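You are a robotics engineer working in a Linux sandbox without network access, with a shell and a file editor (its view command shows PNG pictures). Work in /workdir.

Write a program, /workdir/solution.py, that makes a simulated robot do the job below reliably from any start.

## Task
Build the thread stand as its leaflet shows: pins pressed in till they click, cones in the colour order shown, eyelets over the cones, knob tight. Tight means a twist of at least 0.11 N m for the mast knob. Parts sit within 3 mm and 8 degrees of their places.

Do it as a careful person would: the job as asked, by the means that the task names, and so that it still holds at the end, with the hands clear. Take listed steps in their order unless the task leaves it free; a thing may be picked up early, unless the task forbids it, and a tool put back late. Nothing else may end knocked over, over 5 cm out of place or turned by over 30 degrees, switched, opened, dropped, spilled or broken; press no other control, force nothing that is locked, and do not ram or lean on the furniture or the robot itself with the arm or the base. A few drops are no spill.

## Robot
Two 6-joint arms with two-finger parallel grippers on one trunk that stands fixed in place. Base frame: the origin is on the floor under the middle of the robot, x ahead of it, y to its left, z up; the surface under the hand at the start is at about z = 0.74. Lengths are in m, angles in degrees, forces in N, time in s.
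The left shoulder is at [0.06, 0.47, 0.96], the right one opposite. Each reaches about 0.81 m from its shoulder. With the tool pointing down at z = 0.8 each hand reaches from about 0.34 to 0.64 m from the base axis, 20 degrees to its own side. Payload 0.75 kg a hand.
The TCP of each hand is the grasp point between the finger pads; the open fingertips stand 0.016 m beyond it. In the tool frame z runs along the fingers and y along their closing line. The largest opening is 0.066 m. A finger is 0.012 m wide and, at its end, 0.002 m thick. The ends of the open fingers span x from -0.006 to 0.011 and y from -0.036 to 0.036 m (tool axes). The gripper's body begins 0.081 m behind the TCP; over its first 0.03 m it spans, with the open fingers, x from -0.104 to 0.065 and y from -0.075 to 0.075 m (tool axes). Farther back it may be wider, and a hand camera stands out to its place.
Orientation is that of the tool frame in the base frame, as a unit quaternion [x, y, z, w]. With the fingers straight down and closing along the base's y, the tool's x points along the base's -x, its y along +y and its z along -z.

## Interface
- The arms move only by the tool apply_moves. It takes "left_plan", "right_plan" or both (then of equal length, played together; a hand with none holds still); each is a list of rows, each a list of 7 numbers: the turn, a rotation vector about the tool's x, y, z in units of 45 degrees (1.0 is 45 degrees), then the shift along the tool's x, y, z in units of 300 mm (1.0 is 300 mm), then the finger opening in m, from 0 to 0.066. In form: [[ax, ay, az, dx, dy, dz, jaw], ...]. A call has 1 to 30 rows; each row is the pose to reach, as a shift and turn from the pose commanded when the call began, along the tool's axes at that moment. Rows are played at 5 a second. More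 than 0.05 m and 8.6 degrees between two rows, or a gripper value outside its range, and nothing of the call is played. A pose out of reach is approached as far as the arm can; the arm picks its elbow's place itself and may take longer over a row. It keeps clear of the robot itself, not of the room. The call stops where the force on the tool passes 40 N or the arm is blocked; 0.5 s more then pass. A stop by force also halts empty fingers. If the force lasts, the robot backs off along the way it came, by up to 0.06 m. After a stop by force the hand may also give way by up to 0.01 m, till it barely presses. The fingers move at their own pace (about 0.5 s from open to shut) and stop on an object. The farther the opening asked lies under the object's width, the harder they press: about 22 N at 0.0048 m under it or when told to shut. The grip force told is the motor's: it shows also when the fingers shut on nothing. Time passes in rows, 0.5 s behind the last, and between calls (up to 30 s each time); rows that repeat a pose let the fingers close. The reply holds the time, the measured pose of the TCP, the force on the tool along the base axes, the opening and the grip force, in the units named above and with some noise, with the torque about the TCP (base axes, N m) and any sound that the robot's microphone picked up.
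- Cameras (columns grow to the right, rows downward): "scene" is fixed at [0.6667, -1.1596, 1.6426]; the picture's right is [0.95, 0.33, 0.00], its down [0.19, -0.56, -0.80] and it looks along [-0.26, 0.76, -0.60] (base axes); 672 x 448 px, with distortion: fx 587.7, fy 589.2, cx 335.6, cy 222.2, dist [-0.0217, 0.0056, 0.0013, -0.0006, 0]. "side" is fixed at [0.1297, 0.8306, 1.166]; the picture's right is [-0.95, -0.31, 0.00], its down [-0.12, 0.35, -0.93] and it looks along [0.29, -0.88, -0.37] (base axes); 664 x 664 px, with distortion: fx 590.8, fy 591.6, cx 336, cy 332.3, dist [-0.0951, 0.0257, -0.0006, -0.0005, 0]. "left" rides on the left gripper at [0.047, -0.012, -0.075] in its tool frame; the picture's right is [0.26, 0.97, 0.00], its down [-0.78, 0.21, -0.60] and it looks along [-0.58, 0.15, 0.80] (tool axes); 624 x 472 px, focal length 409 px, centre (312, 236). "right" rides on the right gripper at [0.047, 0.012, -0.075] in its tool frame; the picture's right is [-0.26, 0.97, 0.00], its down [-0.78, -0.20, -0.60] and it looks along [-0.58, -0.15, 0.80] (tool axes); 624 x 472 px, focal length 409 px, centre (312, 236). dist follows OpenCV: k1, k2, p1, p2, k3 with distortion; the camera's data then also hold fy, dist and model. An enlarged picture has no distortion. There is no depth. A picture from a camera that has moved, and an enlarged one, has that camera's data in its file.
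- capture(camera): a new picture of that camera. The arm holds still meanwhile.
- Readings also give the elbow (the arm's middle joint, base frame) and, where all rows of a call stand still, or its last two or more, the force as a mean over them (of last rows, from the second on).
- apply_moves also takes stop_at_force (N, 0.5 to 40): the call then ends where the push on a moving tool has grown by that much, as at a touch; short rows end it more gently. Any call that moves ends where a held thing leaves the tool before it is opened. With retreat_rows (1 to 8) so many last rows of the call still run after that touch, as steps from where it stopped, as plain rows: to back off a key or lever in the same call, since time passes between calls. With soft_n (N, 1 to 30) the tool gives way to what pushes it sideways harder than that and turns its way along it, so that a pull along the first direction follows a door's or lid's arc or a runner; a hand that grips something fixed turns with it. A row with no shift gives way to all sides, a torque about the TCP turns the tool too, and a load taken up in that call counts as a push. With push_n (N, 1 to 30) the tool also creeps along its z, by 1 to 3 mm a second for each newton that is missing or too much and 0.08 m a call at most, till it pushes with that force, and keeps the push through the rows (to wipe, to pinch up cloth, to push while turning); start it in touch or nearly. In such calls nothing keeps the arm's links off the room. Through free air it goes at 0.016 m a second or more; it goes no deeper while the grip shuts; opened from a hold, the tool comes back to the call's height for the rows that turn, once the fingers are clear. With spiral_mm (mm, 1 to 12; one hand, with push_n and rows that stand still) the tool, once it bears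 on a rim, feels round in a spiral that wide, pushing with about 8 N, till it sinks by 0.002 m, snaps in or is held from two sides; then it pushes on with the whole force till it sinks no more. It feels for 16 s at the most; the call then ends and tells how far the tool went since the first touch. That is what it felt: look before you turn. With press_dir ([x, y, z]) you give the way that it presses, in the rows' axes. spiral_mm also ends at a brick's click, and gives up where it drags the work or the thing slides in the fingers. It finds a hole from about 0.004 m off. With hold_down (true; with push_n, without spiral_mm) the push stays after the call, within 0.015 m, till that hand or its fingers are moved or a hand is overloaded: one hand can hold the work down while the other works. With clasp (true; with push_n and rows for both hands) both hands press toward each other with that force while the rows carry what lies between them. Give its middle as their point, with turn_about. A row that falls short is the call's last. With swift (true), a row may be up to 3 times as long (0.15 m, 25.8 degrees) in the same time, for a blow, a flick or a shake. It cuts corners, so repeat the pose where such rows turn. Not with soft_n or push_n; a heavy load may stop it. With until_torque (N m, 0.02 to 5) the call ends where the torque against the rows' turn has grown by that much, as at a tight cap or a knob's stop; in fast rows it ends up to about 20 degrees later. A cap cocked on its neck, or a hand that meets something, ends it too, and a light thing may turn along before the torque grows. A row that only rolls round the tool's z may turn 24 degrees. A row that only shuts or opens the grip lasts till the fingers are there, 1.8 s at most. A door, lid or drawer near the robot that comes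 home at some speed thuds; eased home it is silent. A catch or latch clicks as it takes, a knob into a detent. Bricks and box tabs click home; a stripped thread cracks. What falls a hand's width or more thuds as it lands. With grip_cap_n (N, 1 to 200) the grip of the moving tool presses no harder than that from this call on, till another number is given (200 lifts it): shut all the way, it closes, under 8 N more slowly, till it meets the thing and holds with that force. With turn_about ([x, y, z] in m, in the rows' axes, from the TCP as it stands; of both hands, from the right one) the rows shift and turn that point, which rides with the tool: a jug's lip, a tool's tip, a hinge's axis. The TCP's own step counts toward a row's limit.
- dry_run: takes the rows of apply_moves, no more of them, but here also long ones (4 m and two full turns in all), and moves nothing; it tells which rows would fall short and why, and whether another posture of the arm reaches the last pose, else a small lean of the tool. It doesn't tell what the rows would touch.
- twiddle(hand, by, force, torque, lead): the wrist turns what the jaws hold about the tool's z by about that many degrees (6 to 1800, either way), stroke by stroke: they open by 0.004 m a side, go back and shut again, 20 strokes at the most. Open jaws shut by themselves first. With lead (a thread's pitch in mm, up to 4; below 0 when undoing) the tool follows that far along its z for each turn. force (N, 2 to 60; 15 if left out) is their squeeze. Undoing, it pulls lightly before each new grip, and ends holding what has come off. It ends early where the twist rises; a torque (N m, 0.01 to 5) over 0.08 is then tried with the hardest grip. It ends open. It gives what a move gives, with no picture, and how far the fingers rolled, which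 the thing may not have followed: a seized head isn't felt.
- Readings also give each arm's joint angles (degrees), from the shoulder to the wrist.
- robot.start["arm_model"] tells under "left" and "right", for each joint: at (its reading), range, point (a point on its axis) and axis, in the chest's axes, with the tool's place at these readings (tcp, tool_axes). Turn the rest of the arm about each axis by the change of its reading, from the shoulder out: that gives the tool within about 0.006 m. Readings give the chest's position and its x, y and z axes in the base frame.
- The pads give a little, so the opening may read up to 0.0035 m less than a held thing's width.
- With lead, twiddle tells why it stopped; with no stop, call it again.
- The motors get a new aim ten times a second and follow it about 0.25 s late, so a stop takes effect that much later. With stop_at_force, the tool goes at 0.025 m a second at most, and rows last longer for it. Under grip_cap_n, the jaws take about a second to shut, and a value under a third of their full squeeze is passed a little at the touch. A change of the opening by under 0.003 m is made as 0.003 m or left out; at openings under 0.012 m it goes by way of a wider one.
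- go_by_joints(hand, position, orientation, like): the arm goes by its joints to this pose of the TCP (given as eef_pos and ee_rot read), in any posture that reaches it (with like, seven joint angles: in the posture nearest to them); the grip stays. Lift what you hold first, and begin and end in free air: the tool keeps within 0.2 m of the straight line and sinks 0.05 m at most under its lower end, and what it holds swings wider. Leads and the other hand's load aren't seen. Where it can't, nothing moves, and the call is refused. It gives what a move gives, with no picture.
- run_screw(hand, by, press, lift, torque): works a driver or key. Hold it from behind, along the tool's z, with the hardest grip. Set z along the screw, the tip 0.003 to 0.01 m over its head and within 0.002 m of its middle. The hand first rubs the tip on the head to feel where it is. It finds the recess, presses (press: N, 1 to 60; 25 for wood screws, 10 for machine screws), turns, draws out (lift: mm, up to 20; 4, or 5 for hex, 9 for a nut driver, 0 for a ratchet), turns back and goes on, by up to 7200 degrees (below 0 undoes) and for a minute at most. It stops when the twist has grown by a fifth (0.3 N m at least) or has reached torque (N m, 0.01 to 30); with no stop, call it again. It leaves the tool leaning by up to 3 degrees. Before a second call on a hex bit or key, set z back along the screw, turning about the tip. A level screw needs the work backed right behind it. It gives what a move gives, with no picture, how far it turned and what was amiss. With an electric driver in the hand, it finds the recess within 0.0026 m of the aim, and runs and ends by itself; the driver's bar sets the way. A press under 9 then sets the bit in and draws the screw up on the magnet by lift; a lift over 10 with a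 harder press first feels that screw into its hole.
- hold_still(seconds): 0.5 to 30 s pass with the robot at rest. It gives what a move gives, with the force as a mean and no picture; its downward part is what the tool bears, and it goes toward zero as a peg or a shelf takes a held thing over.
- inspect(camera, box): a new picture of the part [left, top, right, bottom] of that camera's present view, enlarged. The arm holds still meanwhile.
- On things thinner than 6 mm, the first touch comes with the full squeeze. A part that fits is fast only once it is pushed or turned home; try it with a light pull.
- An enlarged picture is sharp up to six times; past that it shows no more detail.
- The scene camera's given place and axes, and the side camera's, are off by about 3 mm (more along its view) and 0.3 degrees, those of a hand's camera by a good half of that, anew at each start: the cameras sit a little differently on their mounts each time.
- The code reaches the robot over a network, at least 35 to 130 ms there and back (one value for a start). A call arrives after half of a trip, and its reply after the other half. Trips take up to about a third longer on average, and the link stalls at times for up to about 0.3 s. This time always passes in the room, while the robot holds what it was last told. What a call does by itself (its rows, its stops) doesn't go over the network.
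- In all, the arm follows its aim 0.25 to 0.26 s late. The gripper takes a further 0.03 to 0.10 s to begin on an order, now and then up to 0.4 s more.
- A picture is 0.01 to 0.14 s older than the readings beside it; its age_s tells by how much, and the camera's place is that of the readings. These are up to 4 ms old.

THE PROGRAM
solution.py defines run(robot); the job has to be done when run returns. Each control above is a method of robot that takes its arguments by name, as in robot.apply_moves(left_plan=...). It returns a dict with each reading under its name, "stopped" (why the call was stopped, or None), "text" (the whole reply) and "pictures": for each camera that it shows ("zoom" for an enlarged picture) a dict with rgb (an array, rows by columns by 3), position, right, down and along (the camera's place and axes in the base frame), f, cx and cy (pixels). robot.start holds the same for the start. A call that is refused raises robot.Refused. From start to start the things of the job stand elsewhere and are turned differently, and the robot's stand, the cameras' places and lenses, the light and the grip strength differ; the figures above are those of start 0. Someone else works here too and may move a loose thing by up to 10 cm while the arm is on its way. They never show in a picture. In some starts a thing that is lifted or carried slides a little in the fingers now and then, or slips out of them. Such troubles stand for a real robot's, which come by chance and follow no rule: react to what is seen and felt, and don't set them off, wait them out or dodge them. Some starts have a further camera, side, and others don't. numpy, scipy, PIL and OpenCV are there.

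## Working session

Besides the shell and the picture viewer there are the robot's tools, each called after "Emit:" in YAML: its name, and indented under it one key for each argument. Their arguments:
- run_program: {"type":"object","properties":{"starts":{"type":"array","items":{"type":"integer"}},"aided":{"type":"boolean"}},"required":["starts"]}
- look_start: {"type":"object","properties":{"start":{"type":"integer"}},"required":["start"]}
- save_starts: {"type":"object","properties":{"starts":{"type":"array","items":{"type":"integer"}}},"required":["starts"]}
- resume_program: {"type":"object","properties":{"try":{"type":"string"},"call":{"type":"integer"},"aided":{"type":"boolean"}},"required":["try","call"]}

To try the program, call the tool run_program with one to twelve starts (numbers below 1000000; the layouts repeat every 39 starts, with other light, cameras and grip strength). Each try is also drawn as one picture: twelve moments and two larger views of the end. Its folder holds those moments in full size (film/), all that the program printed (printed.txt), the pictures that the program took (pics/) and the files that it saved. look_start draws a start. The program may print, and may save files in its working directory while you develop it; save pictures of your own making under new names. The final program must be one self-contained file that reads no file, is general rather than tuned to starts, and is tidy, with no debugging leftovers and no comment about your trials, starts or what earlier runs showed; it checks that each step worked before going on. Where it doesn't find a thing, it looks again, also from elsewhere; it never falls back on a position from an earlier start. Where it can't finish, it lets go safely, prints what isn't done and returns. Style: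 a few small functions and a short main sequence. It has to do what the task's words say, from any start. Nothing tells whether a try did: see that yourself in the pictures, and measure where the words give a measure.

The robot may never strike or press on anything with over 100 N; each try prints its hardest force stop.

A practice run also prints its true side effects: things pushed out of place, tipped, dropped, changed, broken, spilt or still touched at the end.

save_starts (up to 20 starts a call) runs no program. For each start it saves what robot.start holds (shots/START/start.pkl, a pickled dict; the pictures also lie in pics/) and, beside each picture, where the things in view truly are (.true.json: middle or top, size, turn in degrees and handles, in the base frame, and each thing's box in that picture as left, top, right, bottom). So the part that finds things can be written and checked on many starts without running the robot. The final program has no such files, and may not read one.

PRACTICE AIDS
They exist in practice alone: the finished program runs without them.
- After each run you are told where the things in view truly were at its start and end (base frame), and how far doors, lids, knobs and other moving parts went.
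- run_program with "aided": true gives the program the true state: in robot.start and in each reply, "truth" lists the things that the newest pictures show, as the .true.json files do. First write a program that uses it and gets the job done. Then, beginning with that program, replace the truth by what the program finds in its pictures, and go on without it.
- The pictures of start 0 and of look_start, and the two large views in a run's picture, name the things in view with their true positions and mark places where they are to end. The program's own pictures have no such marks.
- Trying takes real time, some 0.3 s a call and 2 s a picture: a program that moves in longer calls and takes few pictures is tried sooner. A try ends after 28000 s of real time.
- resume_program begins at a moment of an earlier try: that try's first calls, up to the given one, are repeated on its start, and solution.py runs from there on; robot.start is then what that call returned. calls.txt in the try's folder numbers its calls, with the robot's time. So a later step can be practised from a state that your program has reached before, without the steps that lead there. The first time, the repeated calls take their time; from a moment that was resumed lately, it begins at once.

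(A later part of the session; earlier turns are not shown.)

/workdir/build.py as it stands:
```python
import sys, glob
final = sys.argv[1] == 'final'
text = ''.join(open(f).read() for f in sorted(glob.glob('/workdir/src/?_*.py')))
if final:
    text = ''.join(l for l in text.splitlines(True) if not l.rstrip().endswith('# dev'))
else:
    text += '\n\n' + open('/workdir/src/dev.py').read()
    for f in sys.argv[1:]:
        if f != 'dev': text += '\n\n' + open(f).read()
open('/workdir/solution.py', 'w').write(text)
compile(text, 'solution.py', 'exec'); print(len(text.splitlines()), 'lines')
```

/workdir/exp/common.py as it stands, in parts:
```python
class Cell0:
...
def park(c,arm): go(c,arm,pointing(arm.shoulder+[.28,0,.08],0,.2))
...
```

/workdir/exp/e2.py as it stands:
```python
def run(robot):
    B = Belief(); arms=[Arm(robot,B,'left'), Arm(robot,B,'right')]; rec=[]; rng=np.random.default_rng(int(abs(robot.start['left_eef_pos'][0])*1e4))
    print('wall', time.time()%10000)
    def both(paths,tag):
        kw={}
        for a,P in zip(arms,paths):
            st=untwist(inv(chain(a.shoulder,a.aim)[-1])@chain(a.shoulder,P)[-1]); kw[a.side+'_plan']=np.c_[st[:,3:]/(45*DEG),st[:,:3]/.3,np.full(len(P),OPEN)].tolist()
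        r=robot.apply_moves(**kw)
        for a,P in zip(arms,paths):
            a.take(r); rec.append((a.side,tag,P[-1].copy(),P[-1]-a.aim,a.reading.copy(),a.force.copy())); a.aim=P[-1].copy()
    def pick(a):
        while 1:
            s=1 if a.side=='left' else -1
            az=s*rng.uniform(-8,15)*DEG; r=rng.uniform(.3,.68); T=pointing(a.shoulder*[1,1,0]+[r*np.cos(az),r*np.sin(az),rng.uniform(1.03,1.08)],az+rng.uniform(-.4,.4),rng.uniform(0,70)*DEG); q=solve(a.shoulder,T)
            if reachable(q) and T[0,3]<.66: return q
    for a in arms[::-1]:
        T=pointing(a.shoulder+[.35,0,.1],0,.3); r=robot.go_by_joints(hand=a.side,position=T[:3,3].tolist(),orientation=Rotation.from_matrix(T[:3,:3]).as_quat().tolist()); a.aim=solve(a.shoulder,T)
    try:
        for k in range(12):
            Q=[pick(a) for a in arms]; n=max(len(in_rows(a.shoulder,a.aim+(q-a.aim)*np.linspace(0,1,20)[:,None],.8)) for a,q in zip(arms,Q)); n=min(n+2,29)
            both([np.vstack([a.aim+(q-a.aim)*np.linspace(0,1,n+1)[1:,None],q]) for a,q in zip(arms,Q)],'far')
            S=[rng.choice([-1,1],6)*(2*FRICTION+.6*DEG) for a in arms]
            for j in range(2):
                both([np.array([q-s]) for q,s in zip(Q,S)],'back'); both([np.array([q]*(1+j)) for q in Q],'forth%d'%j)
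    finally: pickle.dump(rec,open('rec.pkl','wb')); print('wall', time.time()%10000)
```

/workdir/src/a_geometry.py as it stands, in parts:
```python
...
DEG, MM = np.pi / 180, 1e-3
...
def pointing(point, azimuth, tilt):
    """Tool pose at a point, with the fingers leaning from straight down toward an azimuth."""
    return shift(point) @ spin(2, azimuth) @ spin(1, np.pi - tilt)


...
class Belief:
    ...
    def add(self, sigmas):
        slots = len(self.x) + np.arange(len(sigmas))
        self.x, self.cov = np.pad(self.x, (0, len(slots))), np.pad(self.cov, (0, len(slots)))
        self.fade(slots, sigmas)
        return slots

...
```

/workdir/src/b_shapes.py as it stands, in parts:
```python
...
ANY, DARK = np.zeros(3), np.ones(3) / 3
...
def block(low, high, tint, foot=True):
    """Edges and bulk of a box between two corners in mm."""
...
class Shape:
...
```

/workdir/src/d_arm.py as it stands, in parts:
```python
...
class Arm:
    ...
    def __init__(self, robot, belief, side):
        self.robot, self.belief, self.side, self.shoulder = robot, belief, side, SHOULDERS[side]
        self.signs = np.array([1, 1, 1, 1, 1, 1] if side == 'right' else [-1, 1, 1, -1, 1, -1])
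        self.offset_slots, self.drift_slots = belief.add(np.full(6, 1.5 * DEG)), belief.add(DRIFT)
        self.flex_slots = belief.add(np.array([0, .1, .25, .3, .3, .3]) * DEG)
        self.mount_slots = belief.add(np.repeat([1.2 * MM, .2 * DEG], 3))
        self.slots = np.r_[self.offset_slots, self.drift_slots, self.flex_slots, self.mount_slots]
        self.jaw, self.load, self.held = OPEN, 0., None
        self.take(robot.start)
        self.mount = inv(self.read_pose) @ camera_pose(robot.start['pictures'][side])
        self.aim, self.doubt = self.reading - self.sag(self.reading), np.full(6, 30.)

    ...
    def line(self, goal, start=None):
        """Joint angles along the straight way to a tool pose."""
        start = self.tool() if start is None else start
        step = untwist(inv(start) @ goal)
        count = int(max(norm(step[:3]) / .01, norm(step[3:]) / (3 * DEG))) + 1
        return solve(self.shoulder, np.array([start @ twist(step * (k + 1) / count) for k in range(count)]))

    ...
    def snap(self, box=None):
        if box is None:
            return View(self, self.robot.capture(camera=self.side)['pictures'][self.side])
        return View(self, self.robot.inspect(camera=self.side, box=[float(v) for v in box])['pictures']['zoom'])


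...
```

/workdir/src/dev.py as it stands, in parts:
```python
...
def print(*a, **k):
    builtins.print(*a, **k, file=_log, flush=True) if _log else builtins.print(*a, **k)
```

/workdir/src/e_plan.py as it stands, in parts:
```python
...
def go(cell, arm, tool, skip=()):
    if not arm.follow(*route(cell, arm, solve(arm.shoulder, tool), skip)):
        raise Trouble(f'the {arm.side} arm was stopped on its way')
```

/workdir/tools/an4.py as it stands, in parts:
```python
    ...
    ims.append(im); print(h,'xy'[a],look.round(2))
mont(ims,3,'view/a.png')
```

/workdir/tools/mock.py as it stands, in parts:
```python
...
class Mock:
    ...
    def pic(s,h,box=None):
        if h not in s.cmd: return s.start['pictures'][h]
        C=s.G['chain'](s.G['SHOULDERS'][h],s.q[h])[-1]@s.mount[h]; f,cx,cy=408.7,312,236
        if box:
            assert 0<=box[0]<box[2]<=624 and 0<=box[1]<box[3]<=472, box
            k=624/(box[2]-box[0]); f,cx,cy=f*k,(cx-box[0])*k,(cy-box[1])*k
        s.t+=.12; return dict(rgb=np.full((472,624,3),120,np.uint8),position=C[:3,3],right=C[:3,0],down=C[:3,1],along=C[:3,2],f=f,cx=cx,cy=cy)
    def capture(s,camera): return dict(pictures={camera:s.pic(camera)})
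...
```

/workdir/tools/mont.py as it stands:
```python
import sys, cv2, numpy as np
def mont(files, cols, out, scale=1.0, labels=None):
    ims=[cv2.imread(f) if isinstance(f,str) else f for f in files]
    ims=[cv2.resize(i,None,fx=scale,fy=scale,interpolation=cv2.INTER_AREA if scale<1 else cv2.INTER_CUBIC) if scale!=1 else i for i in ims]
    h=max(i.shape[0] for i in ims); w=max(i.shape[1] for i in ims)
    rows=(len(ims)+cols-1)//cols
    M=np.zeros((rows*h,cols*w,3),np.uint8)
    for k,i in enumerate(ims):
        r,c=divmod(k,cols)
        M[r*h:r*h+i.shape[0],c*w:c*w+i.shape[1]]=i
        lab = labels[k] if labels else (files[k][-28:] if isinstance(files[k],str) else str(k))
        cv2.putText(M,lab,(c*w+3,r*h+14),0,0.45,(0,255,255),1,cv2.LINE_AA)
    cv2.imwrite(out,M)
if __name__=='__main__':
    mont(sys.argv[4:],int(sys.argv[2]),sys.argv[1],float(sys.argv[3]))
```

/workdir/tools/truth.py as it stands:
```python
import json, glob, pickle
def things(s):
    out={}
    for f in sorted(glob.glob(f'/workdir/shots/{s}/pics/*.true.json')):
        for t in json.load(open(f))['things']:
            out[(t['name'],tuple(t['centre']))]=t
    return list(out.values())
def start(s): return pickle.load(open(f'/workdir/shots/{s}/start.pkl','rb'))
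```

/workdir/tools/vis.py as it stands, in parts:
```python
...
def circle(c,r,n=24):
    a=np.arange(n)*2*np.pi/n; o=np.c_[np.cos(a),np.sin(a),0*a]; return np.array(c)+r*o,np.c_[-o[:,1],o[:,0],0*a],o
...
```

```bash
cd /workdir && cat > tools/plot2.py <<'E'
import sys; sys.path.insert(0,'tools')
from truth import *; import numpy as np, cv2
im=np.full((700,1400,3),255,np.uint8)
P=lambda x,y:(int(700-y*1000),int(760-x*1000))
col={'felt pad':(0,0,0),'cone holder':(200,150,0),'overlock cone':(0,0,220),'mast':(0,160,0),'guide bar':(200,0,200),'wound bobbin':(0,160,255),'spool pin':(120,120,120)}
for x in np.arange(.1,.8,.1): cv2.line(im,P(x,-.7),P(x,.7),(220,220,220)); cv2.putText(im,f'{x:.1f}',P(x,.69),0,.4,(0,0,0))
for y in np.arange(-.6,.7,.1): cv2.line(im,P(0,y),P(.8,y),(220,220,220)); cv2.putText(im,f'{y:.1f}',P(.07,y),0,.4,(0,0,0))
names=set(); yaws={}
for s in range(39):
    for t in things(s):
        names.add(t['name'])
        if t['name'] in col:
            cv2.circle(im,P(*t['centre'][:2]),5,col[t['name']],-1); yaws.setdefault(t['name'],[]).append(t['yaw'])
            if t['name']=='guide bar':
                a=np.radians(t['yaw']); c=np.array(t['centre'][:2]); d=.14*np.array([np.cos(a),np.sin(a)]); cv2.line(im,P(*(c-d)),P(*(c+d)),col[t['name']])
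for sy in(.47,-.47):
    for r in(.6,.7): cv2.circle(im,P(.06,sy),int(r*1000),(150,150,255),1)
cv2.imwrite('view/a.png',im); print(names); print(sorted(yaws['guide bar'])); print(sorted(yaws['mast']))
for s in range(0,39,3):
    S=start(s); print(s,np.round(S['left_eef_pos'],2),np.round(S['right_eef_pos'],2),np.round(S['left_ee_rot'],2),np.round(S['pictures']['scene']['position'],2),'side' in S['pictures'])
E
python tools/plot2.py
```

```text
{'overlock cone', 'spool pin', 'mast', 'wound bobbin', 'felt pad', 'cone holder', 'guide bar'}
[-162.0, -101.0, -99.0, -98.0, -95.0, -95.0, -94.0, -94.0, -93.0, -93.0, -91.0, -91.0, -90.0, -90.0, -89.0, -89.0, -89.0, -88.0, -88.0, -88.0, -88.0, -87.0, -86.0, -85.0, -84.0, -83.0, -82.0, -81.0, -81.0, -71.0, -68.0, -66.0, 85.0, 89.0, 90.0, 90.0, 92.0, 93.0, 96.0]
[-94.0, -94.0, -93.0, -93.0, -93.0, -92.0, -91.0, -91.0, -91.0, -91.0, -90.0, -90.0, -90.0, -90.0, -90.0, -90.0, -90.0, -90.0, -90.0, -90.0, -90.0, -90.0, -90.0, -90.0, -90.0, -90.0, -90.0, -90.0, -89.0, -89.0, -89.0, -88.0, -88.0, -87.0, -87.0, -85.0, -85.0, -82.0, -74.0]
0 [ 0.28 -0.04  0.98] [ 0.35 -0.48  1.08] [ 0.    1.    0.01 -0.  ] [ 0.67 -1.16  1.64] True
3 [0.35 0.04 1.03] [ 0.35 -0.23  1.06] [ 0.    1.    0.01 -0.01] [0.79 0.56 1.7 ] True
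6 [0.35 0.04 1.  ] [ 0.34 -0.28  1.01] [ 0.    1.    0.01 -0.01] [-0.01 -0.67  2.01] True
9 [0.35 0.05 1.01] [ 0.39 -0.29  1.03] [ 0.    1.    0.01 -0.01] [ 0.03 -0.66  2.  ] True
12 [0.35 0.06 1.02] [ 0.35 -0.23  1.02] [ 0.    1.    0.01 -0.01] [ 0.88 -0.69  1.96] True
15 [0.29 0.04 1.04] [ 0.38 -0.33  1.01] [ 0.    1.    0.01 -0.  ] [0.9  0.7  1.58] True
18 [0.35 0.02 0.98] [ 0.4  -0.4   1.08] [ 0.    1.    0.01 -0.01] [-0.02  0.33  1.72] True
21 [0.35 0.04 0.98] [ 0.37 -0.35  1.04] [ 0.    1.    0.01 -0.01] [0.89 0.49 1.69] True
24 [ 0.29 -0.01  0.98] [ 0.37 -0.4   1.11] [ 0.    1.    0.01 -0.  ] [ 0.81 -0.73  1.52] True
27 [0.28 0.06 1.05] [ 0.35 -0.23  1.09] [ 0.    1.    0.01 -0.01] [ 0.03 -0.75  2.  ] True
30 [0.35 0.03 0.98] [ 0.34 -0.24  1.1 ] [ 0.    1.    0.01 -0.01] [0.93 0.87 1.81] True
33 [0.35 0.07 0.98] [ 0.35 -0.23  1.06] [ 0.    1.    0.01 -0.01] [ 0.84 -0.54  1.62] True
36 [ 0.29 -0.01  1.04] [ 0.42 -0.38  1.02] [ 0.    1.    0.01 -0.  ] [0.17 0.69 1.55] True
```

View /workdir/view/a.png

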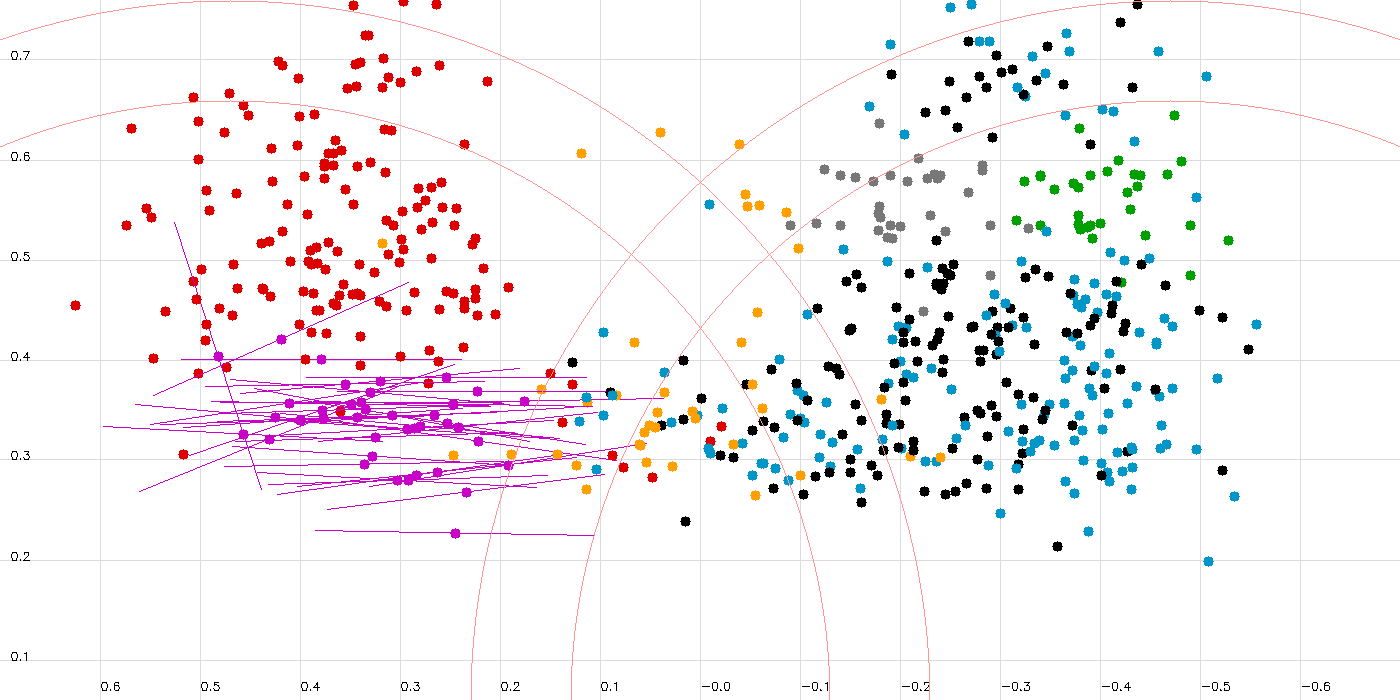

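```bash
cd /workdir && cat > exp/e6.py <<'E'
SPOTS=[(.5,48,5,0),(.43,62,-10,-15),(.3,38,-12,10),(.47,28,0,25),(.44,2,0,0),(.22,0,-15,0)]
def run(robot):
    c=Cell0(robot); L,R=c.arms
    c.add('keep',Shape(block((-200,-700,0),(200,700,250),ANY),block((-450,-700,0),(200,700,120),ANY)),.65,0)
    park(c,R)
    for arm,s in((L,-1),(R,1)):
        for r,a,t,da in SPOTS:
            go(c,arm,pointing(arm.shoulder+[r*np.cos(a*DEG),s*r*np.sin(a*DEG),.11],s*(a+da)*DEG,t*DEG)); arm.snap()
E
python build.py exp/common.py exp/e6.py && python tools/mock.py 0 && python tools/mock.py 3
```

```text
714 lines
mock ok; sim 29 calls 13 cpu 0.4
mock ok; sim 29 calls 13 cpu 0.4
```

Emit:
run_program:
  starts: [0,1,3,5,11,12,20,22,23,37]
  aided: true

```text
start 0: the program ran to its end; ended at 30 s after 25 calls; force stops 0; side effects: none; picture: runs/016_start0/film.png
truly, at the start (base frame, m): felt pad middle [0.307, -0.322, 0.744], turned 17.0 degrees; cone holder middle [0.382, -0.517, 0.759], turned -79.0 degrees; overlock cone middle [0.473, 0.192, 0.795], turned 179.0 degrees; felt pad middle [0.616, -0.39, 0.744], turned -58.0 degrees; cone holder middle [0.39, -0.372, 0.759], turned 148.0 degrees; overlock cone middle [0.349, 0.36, 0.795], turned -179.0 degrees; felt pad middle [0.29, -0.522, 0.744], turned 129.0 degrees; cone holder middle [0.199, -0.508, 0.759], turned -165.0 degrees; overlock cone middle [0.459, 0.321, 0.795], turned 19.0 degrees; felt pad middle [0.214, -0.357, 0.744], turned 101.0 degrees; cone holder middle [0.299, -0.236, 0.759], turned 6.0 degrees; overlock cone middle [0.553, 0.283, 0.795], turned -136.0 degrees; mast middle [0.485, -0.49, 0.856], turned -90.0 degrees; guide bar middle [0.227, 0.245, 0.746], turned -91.0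 degrees; wound bobbin middle [0.265, -0.055, 0.745], turned -123.0 degrees; spool pin middle [0.485, -0.29, 0.795], turned -90.0 degrees
truly, at the end (base frame, m): felt pad middle [0.307, -0.322, 0.744], turned 17.0 degrees; cone holder middle [0.382, -0.517, 0.759], turned -79.0 degrees; overlock cone middle [0.473, 0.192, 0.795], turned 179.0 degrees; felt pad middle [0.616, -0.39, 0.744], turned -58.0 degrees; cone holder middle [0.39, -0.372, 0.759], turned 148.0 degrees; overlock cone middle [0.349, 0.36, 0.795], turned -179.0 degrees; felt pad middle [0.29, -0.522, 0.744], turned 129.0 degrees; cone holder middle [0.199, -0.508, 0.759], turned -165.0 degrees; overlock cone middle [0.459, 0.321, 0.795], turned 19.0 degrees; felt pad middle [0.214, -0.357, 0.744], turned 101.0 degrees; cone holder middle [0.299, -0.236, 0.759], turned 6.0 degrees; overlock cone middle [0.553, 0.283, 0.795], turned -136.0 degrees; mast middle [0.485, -0.49, 0.856], turned -90.0 degrees; guide bar middle [0.227, 0.245, 0.746], turned -91.0 degrees; wound bobbin middle [0.265, -0.055, 0.745], turned -123.0 degrees; spool pin middle [0.485, -0.29, 0.795], turned -90.0 degrees

start 1: the program ran to its end; ended at 28 s after 25 calls; force stops 0; side effects: none; picture: runs/016_start1/film.png
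truly, at the start (base frame, m): felt pad middle [0.453, -0.196, 0.744], turned 162.0 degrees; cone holder middle [0.33, -0.382, 0.759], turned 93.0 degrees; overlock cone middle [0.549, 0.298, 0.795], turned 123.0 degrees; felt pad middle [0.449, -0.292, 0.744], turned -43.0 degrees; cone holder middle [0.461, -0.385, 0.759], turned -72.0 degrees; overlock cone middle [0.759, 0.297, 0.795], turned -16.0 degrees; felt pad middle [0.356, -0.155, 0.744], turned -162.0 degrees; cone holder middle [0.664, -0.325, 0.759], turned -157.0 degrees; overlock cone middle [0.612, 0.429, 0.795], turned -20.0 degrees; felt pad middle [0.324, -0.287, 0.744], turned -71.0 degrees; cone holder middle [0.345, 0.097, 0.759], turned 67.0 degrees; overlock cone middle [0.464, 0.43, 0.795], turned 123.0 degrees; mast middle [0.573, -0.378, 0.856], turned -85.0 degrees; guide bar middle [0.345, 0.308, 0.746], turned -101.0 degrees; wound bobbin middle [0.418, 0.066, 0.745], turned -112.0 degrees; spool pin middle [0.554, -0.179, 0.795], turned -85.0 degrees
truly, at the end (base frame, m): felt pad middle [0.453, -0.196, 0.744], turned 162.0 degrees; cone holder middle [0.33, -0.382, 0.759], turned 93.0 degrees; overlock cone middle [0.549, 0.298, 0.795], turned 123.0 degrees; felt pad middle [0.449, -0.292, 0.744], turned -43.0 degrees; cone holder middle [0.461, -0.385, 0.759], turned -72.0 degrees; overlock cone middle [0.759, 0.297, 0.795], turned -16.0 degrees; felt pad middle [0.356, -0.155, 0.744], turned -162.0 degrees; cone holder middle [0.664, -0.325, 0.759], turned -157.0 degrees; overlock cone middle [0.612, 0.429, 0.795], turned -20.0 degrees; felt pad middle [0.324, -0.287, 0.744], turned -71.0 degrees; cone holder middle [0.345, 0.097, 0.759], turned 67.0 degrees; overlock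 cone middle [0.464, 0.43, 0.795], turned 123.0 degrees; mast middle [0.573, -0.378, 0.856], turned -85.0 degrees; guide bar middle [0.345, 0.308, 0.746], turned -101.0 degrees; wound bobbin middle [0.418, 0.066, 0.745], turned -112.0 degrees; spool pin middle [0.554, -0.179, 0.795], turned -85.0 degrees

start 3: the program ran to its end; ended at 29 s after 25 calls; force stops 0; side effects: none; picture: runs/016_start3/film.png
truly, at the start (base frame, m): felt pad middle [0.333, -0.074, 0.744], turned -146.0 degrees; cone holder middle [0.651, -0.402, 0.759], turned -146.0 degrees; overlock cone middle [0.376, 0.128, 0.795], turned 125.0 degrees; felt pad middle [0.443, -0.522, 0.744], turned 97.0 degrees; cone holder middle [0.329, -0.308, 0.759], turned -99.0 degrees; overlock cone middle [0.459, 0.236, 0.795], turned 125.0 degrees; felt pad middle [0.421, -0.237, 0.744], turned 99.0 degrees; cone holder middle [0.311, -0.496, 0.759], turned -76.0 degrees; overlock cone middle [0.496, 0.389, 0.795], turned 170.0 degrees; felt pad middle [0.39, -0.391, 0.744], turned -37.0 degrees; cone holder middle [0.321, -0.182, 0.759], turned -141.0 degrees; overlock cone middle [0.756, 0.264, 0.795], turned -42.0 degrees; mast middle [0.551, -0.43, 0.856], turned -88.0 degrees; guide bar middle [0.342, 0.377, 0.746], turned -86.0 degrees; wound bobbin middle [0.295, 0.124, 0.745], turned 124.0 degrees; spool pin middle [0.545, -0.23, 0.795], turned -88.0 degrees
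truly, at the end (base frame, m): felt pad middle [0.333, -0.074, 0.744], turned -146.0 degrees; cone holder middle [0.651, -0.402, 0.759], turned -146.0 degrees; overlock cone middle [0.376, 0.128, 0.795], turned 125.0 degrees; felt pad middle [0.443, -0.522, 0.744], turned 97.0 degrees; cone holder middle [0.329, -0.308, 0.759], turned -99.0 degrees; overlock cone middle [0.459, 0.236, 0.795], turned 125.0 degrees; felt pad middle [0.421, -0.237, 0.744], turned 99.0 degrees; cone holder middle [0.311, -0.496, 0.759], turned -76.0 degrees; overlock cone middle [0.496, 0.389, 0.795], turned 170.0 degrees; felt pad middle [0.39, -0.391, 0.744], turned -37.0 degrees; cone holder middle [0.321, -0.182, 0.759], turned -141.0 degrees; overlock cone middle [0.756, 0.264, 0.795], turned -42.0 degrees; mast middle [0.551, -0.43, 0.856], turned -88.0 degrees; guide bar middle [0.342, 0.377, 0.746], turned -86.0 degrees; wound bobbin middle [0.295, 0.124, 0.745], turned 124.0 degrees; spool pin middle [0.545, -0.23, 0.795], turned -88.0 degrees

start 5: the program ran to its end; ended at 29 s after 25 calls; force stops 0; side effects: none; picture: runs/016_start5/film.png
truly, at the start (base frame, m): felt pad middle [0.401, -0.243, 0.744], turned -171.0 degrees; cone holder middle [0.493, -0.227, 0.759], turned 170.0 degrees; overlock cone middle [0.678, 0.3, 0.795], turned -103.0 degrees; felt pad middle [0.756, -0.437, 0.744], turned -157.0 degrees; cone holder middle [0.477, -0.394, 0.759], turned 153.0 degrees; overlock cone middle [0.56, 0.275, 0.795], turned 20.0 degrees; felt pad middle [0.376, -0.046, 0.744], turned -12.0 degrees; cone holder middle [0.316, -0.466, 0.759], turned 15.0 degrees; overlock cone middle [0.582, 0.376, 0.795], turned -167.0 degrees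; felt pad middle [0.335, -0.372, 0.744], turned -135.0 degrees; cone holder middle [0.434, -0.472, 0.759], turned -162.0 degrees; overlock cone middle [0.471, 0.225, 0.795], turned -96.0 degrees; mast middle [0.585, -0.44, 0.856], turned -90.0 degrees; guide bar middle [0.369, 0.223, 0.746], turned 90.0 degrees; wound bobbin middle [0.361, -0.181, 0.745], turned -22.0 degrees; spool pin middle [0.585, -0.24, 0.795], turned -90.0 degrees
truly, at the end (base frame, m): felt pad middle [0.401, -0.243, 0.744], turned -171.0 degrees; cone holder middle [0.493, -0.227, 0.759], turned 170.0 degrees; overlock cone middle [0.678, 0.3, 0.795], turned -103.0 degrees; felt pad middle [0.756, -0.437, 0.744], turned -157.0 degrees; cone holder middle [0.477, -0.394, 0.759], turned 153.0 degrees; overlock cone middle [0.56, 0.275, 0.795], turned 20.0 degrees; felt pad middle [0.376, -0.046, 0.744], turned -12.0 degrees; cone holder middle [0.316, -0.466, 0.759], turned 15.0 degrees; overlock cone middle [0.582, 0.376, 0.795], turned -167.0 degrees; felt pad middle [0.335, -0.372, 0.744], turned -135.0 degrees; cone holder middle [0.434, -0.472, 0.759], turned -162.0 degrees; overlock cone middle [0.471, 0.225, 0.795], turned -96.0 degrees; mast middle [0.585, -0.44, 0.856], turned -90.0 degrees; guide bar middle [0.369, 0.223, 0.746], turned 90.0 degrees; wound bobbin middle [0.361, -0.181, 0.745], turned -22.0 degrees; spool pin middle [0.585, -0.24, 0.795], turned -90.0 degrees

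start 11: the program ran to its end; ended at 28 s after 25 calls; force stops 0; side effects: none; picture: runs/016_start11/film.png
truly, at the start (base frame, m): felt pad middle [0.386, -0.139, 0.744], turned 19.0 degrees; cone holder middle [0.499, -0.187, 0.759], turned 102.0 degrees; overlock cone middle [0.578, 0.259, 0.795], turned -22.0 degrees; felt pad middle [0.768, -0.333, 0.744], turned 112.0 degrees; cone holder middle [0.331, -0.402, 0.759], turned 157.0 degrees; overlock cone middle [0.607, 0.367, 0.795], turned 102.0 degrees; felt pad middle [0.663, -0.266, 0.744], turned -95.0 degrees; cone holder middle [0.464, -0.416, 0.759], turned -58.0 degrees; overlock cone middle [0.497, 0.383, 0.795], turned 93.0 degrees; felt pad middle [0.452, -0.31, 0.744], turned -99.0 degrees; cone holder middle [0.388, 0.036, 0.759], turned 93.0 degrees; overlock cone middle [0.468, 0.286, 0.795], turned 126.0 degrees; mast middle [0.577, -0.373, 0.856], turned -90.0 degrees; guide bar middle [0.343, 0.343, 0.746], turned -88.0 degrees; wound bobbin middle [0.607, 0.119, 0.745], turned -33.0 degrees; spool pin middle [0.579, -0.173, 0.795], turned -90.0 degrees
truly, at the end (base frame, m): felt pad middle [0.386, -0.139, 0.744], turned 19.0 degrees; cone holder middle [0.499, -0.187, 0.759], turned 102.0 degrees; overlock cone middle [0.578, 0.259, 0.795], turned -22.0 degrees; felt pad middle [0.768, -0.333, 0.744], turned 112.0 degrees; cone holder middle [0.331, -0.402, 0.759], turned 157.0 degrees; overlock cone middle [0.607, 0.367, 0.795], turned 102.0 degrees; felt pad middle [0.663, -0.266, 0.744], turned -95.0 degrees; cone holder middle [0.464, -0.416, 0.759], turned -58.0 degrees; overlock cone middle [0.497, 0.383, 0.795], turned 93.0 degrees;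 felt pad middle [0.452, -0.31, 0.744], turned -99.0 degrees; cone holder middle [0.388, 0.036, 0.759], turned 93.0 degrees; overlock cone middle [0.468, 0.286, 0.795], turned 126.0 degrees; mast middle [0.577, -0.373, 0.856], turned -90.0 degrees; guide bar middle [0.343, 0.343, 0.746], turned -88.0 degrees; wound bobbin middle [0.607, 0.119, 0.745], turned -33.0 degrees; spool pin middle [0.579, -0.173, 0.795], turned -90.0 degrees

start 12: the program ran to its end; ended at 30 s after 25 calls; force stops 0; side effects: none; picture: runs/016_start12/film.png
truly, at the start (base frame, m): felt pad middle [0.477, -0.243, 0.744], turned -35.0 degrees; cone holder middle [0.704, -0.332, 0.759], turned 152.0 degrees; overlock cone middle [0.472, 0.463, 0.795], turned 115.0 degrees; felt pad middle [0.484, -0.348, 0.744], turned -78.0 degrees; cone holder middle [0.387, -0.406, 0.759], turned -54.0 degrees; overlock cone middle [0.465, 0.361, 0.795], turned -8.0 degrees; felt pad middle [0.398, 0.128, 0.744], turned -91.0 degrees; cone holder middle [0.317, -0.042, 0.759], turned 51.0 degrees; overlock cone middle [0.644, 0.401, 0.795], turned 25.0 degrees; felt pad middle [0.35, -0.277, 0.744], turned -167.0 degrees; cone holder middle [0.386, -0.206, 0.759], turned -94.0 degrees; overlock cone middle [0.573, 0.269, 0.795], turned -84.0 degrees; mast middle [0.589, -0.407, 0.856], turned -87.0 degrees; guide bar middle [0.368, 0.33, 0.746], turned -95.0 degrees; wound bobbin middle [0.616, -0.039, 0.745], turned 104.0 degrees; spool pin middle [0.579, -0.207, 0.795], turned -87.0 degrees
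truly, at the end (base frame, m): felt pad middle [0.477, -0.243, 0.744], turned -35.0 degrees; cone holder middle [0.704, -0.332, 0.759], turned 152.0 degrees; overlock cone middle [0.472, 0.463, 0.795], turned 115.0 degrees; felt pad middle [0.484, -0.348, 0.744], turned -78.0 degrees; cone holder middle [0.387, -0.406, 0.759], turned -54.0 degrees; overlock cone middle [0.465, 0.361, 0.795], turned -8.0 degrees; felt pad middle [0.398, 0.128, 0.744], turned -91.0 degrees; cone holder middle [0.317, -0.042, 0.759], turned 51.0 degrees; overlock cone middle [0.644, 0.401, 0.795], turned 25.0 degrees; felt pad middle [0.35, -0.277, 0.744], turned -167.0 degrees; cone holder middle [0.386, -0.206, 0.759], turned -94.0 degrees; overlock cone middle [0.573, 0.269, 0.795], turned -84.0 degrees; mast middle [0.589, -0.407, 0.856], turned -87.0 degrees; guide bar middle [0.368, 0.33, 0.746], turned -95.0 degrees; wound bobbin middle [0.616, -0.039, 0.745], turned 104.0 degrees; spool pin middle [0.579, -0.207, 0.795], turned -87.0 degrees

start 20: the program ran to its end; ended at 28 s after 25 calls; force stops 0; side effects: none; picture: runs/016_start20/film.png
truly, at the start (base frame, m): felt pad middle [0.41, -0.283, 0.744], turned -92.0 degrees; cone holder middle [0.767, -0.268, 0.759], turned 111.0 degrees; overlock cone middle [0.552, 0.244, 0.795], turned -130.0 degrees; felt pad middle [0.676, -0.363, 0.744], turned -172.0 degrees; cone holder middle [0.407, -0.409, 0.759], turned 38.0 degrees; overlock cone middle [0.466, 0.348, 0.795], turned 148.0 degrees; felt pad middle [0.336, -0.199, 0.744], turned -2.0 degrees; cone holder middle [0.312, -0.46, 0.759], turned -59.0 degrees; overlock cone middle [0.594, 0.343, 0.795], turned -33.0 degrees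; felt pad middle [0.45, -0.499, 0.744], turned 172.0 degrees; cone holder middle [0.37, -0.097, 0.759], turned 94.0 degrees; overlock cone middle [0.445, 0.223, 0.795], turned -86.0 degrees; mast middle [0.586, -0.467, 0.856], turned -85.0 degrees; guide bar middle [0.334, 0.28, 0.746], turned -95.0 degrees; wound bobbin middle [0.316, -0.033, 0.745], turned -100.0 degrees; spool pin middle [0.568, -0.268, 0.795], turned -85.0 degrees
truly, at the end (base frame, m): felt pad middle [0.41, -0.283, 0.744], turned -92.0 degrees; cone holder middle [0.767, -0.268, 0.759], turned 111.0 degrees; overlock cone middle [0.552, 0.244, 0.795], turned -130.0 degrees; felt pad middle [0.676, -0.363, 0.744], turned -172.0 degrees; cone holder middle [0.407, -0.409, 0.759], turned 38.0 degrees; overlock cone middle [0.466, 0.348, 0.795], turned 148.0 degrees; felt pad middle [0.336, -0.199, 0.744], turned -2.0 degrees; cone holder middle [0.312, -0.46, 0.759], turned -59.0 degrees; overlock cone middle [0.594, 0.343, 0.795], turned -33.0 degrees; felt pad middle [0.45, -0.499, 0.744], turned 172.0 degrees; cone holder middle [0.37, -0.097, 0.759], turned 94.0 degrees; overlock cone middle [0.445, 0.223, 0.795], turned -86.0 degrees; mast middle [0.586, -0.467, 0.856], turned -85.0 degrees; guide bar middle [0.334, 0.28, 0.746], turned -95.0 degrees; wound bobbin middle [0.316, -0.033, 0.745], turned -100.0 degrees; spool pin middle [0.568, -0.268, 0.795], turned -85.0 degrees

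start 22: the program ran to its end; ended at 29 s after 25 calls; force stops 0; side effects: none; picture: runs/016_start22/film.png
truly, at the start (base frame, m): felt pad middle [0.471, -0.241, 0.744], turned -106.0 degrees; cone holder middle [0.781, -0.393, 0.759], turned -74.0 degrees; overlock cone middle [0.674, 0.344, 0.795], turned -6.0 degrees; felt pad middle [0.388, -0.242, 0.744], turned 87.0 degrees; cone holder middle [0.299, -0.225, 0.759], turned 172.0 degrees; overlock cone middle [0.588, 0.315, 0.795], turned 177.0 degrees; felt pad middle [0.326, -0.142, 0.744], turned 106.0 degrees; cone holder middle [0.481, -0.374, 0.759], turned 22.0 degrees; overlock cone middle [0.556, 0.413, 0.795], turned 115.0 degrees; felt pad middle [0.475, -0.465, 0.744], turned 57.0 degrees; cone holder middle [0.4, -0.364, 0.759], turned -33.0 degrees; overlock cone middle [0.469, 0.254, 0.795], turned -90.0 degrees; mast middle [0.586, -0.434, 0.856], turned -90.0 degrees; guide bar middle [0.356, 0.247, 0.746], turned -91.0 degrees; wound bobbin middle [0.294, 0.028, 0.745], turned 48.0 degrees; spool pin middle [0.586, -0.234, 0.795], turned -90.0 degrees
truly, at the end (base frame, m): felt pad middle [0.471, -0.241, 0.744], turned -106.0 degrees; cone holder middle [0.781, -0.393, 0.759], turned -74.0 degrees; overlock cone middle [0.674, 0.344, 0.795], turned -6.0 degrees; felt pad middle [0.388, -0.242, 0.744], turned 87.0 degrees; cone holder middle [0.299, -0.225, 0.759], turned 172.0 degrees; overlock cone middle [0.588, 0.315, 0.795], turned 177.0 degrees; felt pad middle [0.326, -0.142, 0.744], turned 106.0 degrees; cone holder middle [0.481, -0.374, 0.759], turned 22.0 degrees; overlock cone middle [0.556, 0.413, 0.795], turned 115.0 degrees; felt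 pad middle [0.475, -0.465, 0.744], turned 57.0 degrees; cone holder middle [0.4, -0.364, 0.759], turned -33.0 degrees; overlock cone middle [0.469, 0.254, 0.795], turned -90.0 degrees; mast middle [0.586, -0.434, 0.856], turned -90.0 degrees; guide bar middle [0.356, 0.247, 0.746], turned -91.0 degrees; wound bobbin middle [0.294, 0.028, 0.745], turned 48.0 degrees; spool pin middle [0.586, -0.234, 0.795], turned -90.0 degrees

start 23: the program ran to its end; ended at 29 s after 25 calls; force stops 0; side effects: none; picture: runs/016_start23/film.png
truly, at the start (base frame, m): felt pad middle [0.373, -0.184, 0.744], turned 85.0 degrees; cone holder middle [0.716, -0.19, 0.759], turned 39.0 degrees; overlock cone middle [0.402, 0.547, 0.795], turned -3.0 degrees; felt pad middle [0.34, -0.097, 0.744], turned 5.0 degrees; cone holder middle [0.32, -0.339, 0.759], turned 96.0 degrees; overlock cone middle [0.491, 0.499, 0.795], turned 116.0 degrees; felt pad middle [0.442, -0.394, 0.744], turned 66.0 degrees; cone holder middle [0.756, -0.271, 0.759], turned -73.0 degrees; overlock cone middle [0.755, 0.347, 0.795], turned -95.0 degrees; felt pad middle [0.41, -0.279, 0.744], turned 173.0 degrees; cone holder middle [0.352, -0.022, 0.759], turned 68.0 degrees; overlock cone middle [0.467, 0.387, 0.795], turned 80.0 degrees; mast middle [0.545, -0.378, 0.856], turned -91.0 degrees; guide bar middle [0.356, 0.349, 0.746], turned 89.0 degrees; wound bobbin middle [0.628, 0.04, 0.745], turned -83.0 degrees; spool pin middle [0.547, -0.178, 0.795], turned -91.0 degrees
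truly, at the end (base frame, m): felt pad middle [0.373, -0.184, 0.744], turned 85.0 degrees; cone holder middle [0.716, -0.19, 0.759], turned 39.0 degrees; overlock cone middle [0.402, 0.547, 0.795], turned -3.0 degrees; felt pad middle [0.34, -0.097, 0.744], turned 5.0 degrees; cone holder middle [0.32, -0.339, 0.759], turned 96.0 degrees; overlock cone middle [0.491, 0.499, 0.795], turned 116.0 degrees; felt pad middle [0.442, -0.394, 0.744], turned 66.0 degrees; cone holder middle [0.756, -0.271, 0.759], turned -73.0 degrees; overlock cone middle [0.755, 0.347, 0.795], turned -95.0 degrees; felt pad middle [0.41, -0.279, 0.744], turned 173.0 degrees; cone holder middle [0.352, -0.022, 0.759], turned 68.0 degrees; overlock cone middle [0.467, 0.387, 0.795], turned 80.0 degrees; mast middle [0.545, -0.378, 0.856], turned -91.0 degrees; guide bar middle [0.356, 0.349, 0.746], turned 89.0 degrees; wound bobbin middle [0.628, 0.04, 0.745], turned -83.0 degrees; spool pin middle [0.547, -0.178, 0.795], turned -91.0 degrees

start 37: the program ran to its end; ended at 28 s after 25 calls; force stops 0; side effects: none; picture: runs/016_start37/film.png
truly, at the start (base frame, m): felt pad middle [0.339, -0.063, 0.744], turned -8.0 degrees; cone holder middle [0.753, -0.25, 0.759], turned 122.0 degrees; overlock cone middle [0.594, 0.376, 0.795], turned 83.0 degrees; felt pad middle [0.496, -0.253, 0.744], turned -99.0 degrees; cone holder middle [0.315, -0.354, 0.759], turned -42.0 degrees; overlock cone middle [0.461, 0.504, 0.795], turned -117.0 degrees; felt pad middle [0.479, -0.146, 0.744], turned -4.0 degrees; cone holder middle [0.383, -0.213, 0.759], turned -37.0 degrees; overlock cone middle [0.699, 0.422, 0.795], turned 75.0 degrees; felt pad middle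 [0.428, -0.366, 0.744], turned 177.0 degrees; cone holder middle [0.339, 0.121, 0.759], turned -51.0 degrees; overlock cone middle [0.51, 0.39, 0.795], turned -7.0 degrees; mast middle [0.585, -0.34, 0.856], turned -90.0 degrees; guide bar middle [0.34, 0.4, 0.746], turned -88.0 degrees; wound bobbin middle [0.348, 0.043, 0.745], turned 66.0 degrees; spool pin middle [0.585, -0.14, 0.795], turned -90.0 degrees
truly, at the end (base frame, m): felt pad middle [0.339, -0.063, 0.744], turned -8.0 degrees; cone holder middle [0.753, -0.25, 0.759], turned 122.0 degrees; overlock cone middle [0.594, 0.376, 0.795], turned 83.0 degrees; felt pad middle [0.496, -0.253, 0.744], turned -99.0 degrees; cone holder middle [0.315, -0.354, 0.759], turned -42.0 degrees; overlock cone middle [0.461, 0.504, 0.795], turned -117.0 degrees; felt pad middle [0.479, -0.146, 0.744], turned -4.0 degrees; cone holder middle [0.383, -0.213, 0.759], turned -37.0 degrees; overlock cone middle [0.699, 0.422, 0.795], turned 75.0 degrees; felt pad middle [0.428, -0.366, 0.744], turned 177.0 degrees; cone holder middle [0.339, 0.121, 0.759], turned -51.0 degrees; overlock cone middle [0.51, 0.39, 0.795], turned -7.0 degrees; mast middle [0.585, -0.34, 0.856], turned -90.0 degrees; guide bar middle [0.34, 0.4, 0.746], turned -88.0 degrees; wound bobbin middle [0.348, 0.043, 0.745], turned 66.0 degrees; spool pin middle [0.585, -0.14, 0.795], turned -90.0 degrees
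```

```bash
cd /workdir && ls runs/016_start23/pics | head -40 && python tools/mont.py view/a.png 4 0.62 $(ls runs/016_start23/pics/*_left.png | tail -6) $(ls runs/016_start23/pics/*_right.png | tail -6)
```

```text
000_left.json
000_left.png
000_right.json
000_right.png
000_scene.json
000_scene.png
000_side.json
000_side.png
003_left.json
003_left.png
006_left.json
006_left.png
008_left.json
008_left.png
010_left.json
010_left.png
013_left.json
013_left.png
015_left.json
015_left.png
018_right.json
018_right.png
020_right.json
020_right.png
022_right.json
022_right.png
025_right.json
025_right.png
027_right.json
027_right.png
029_right.json
029_right.png
```

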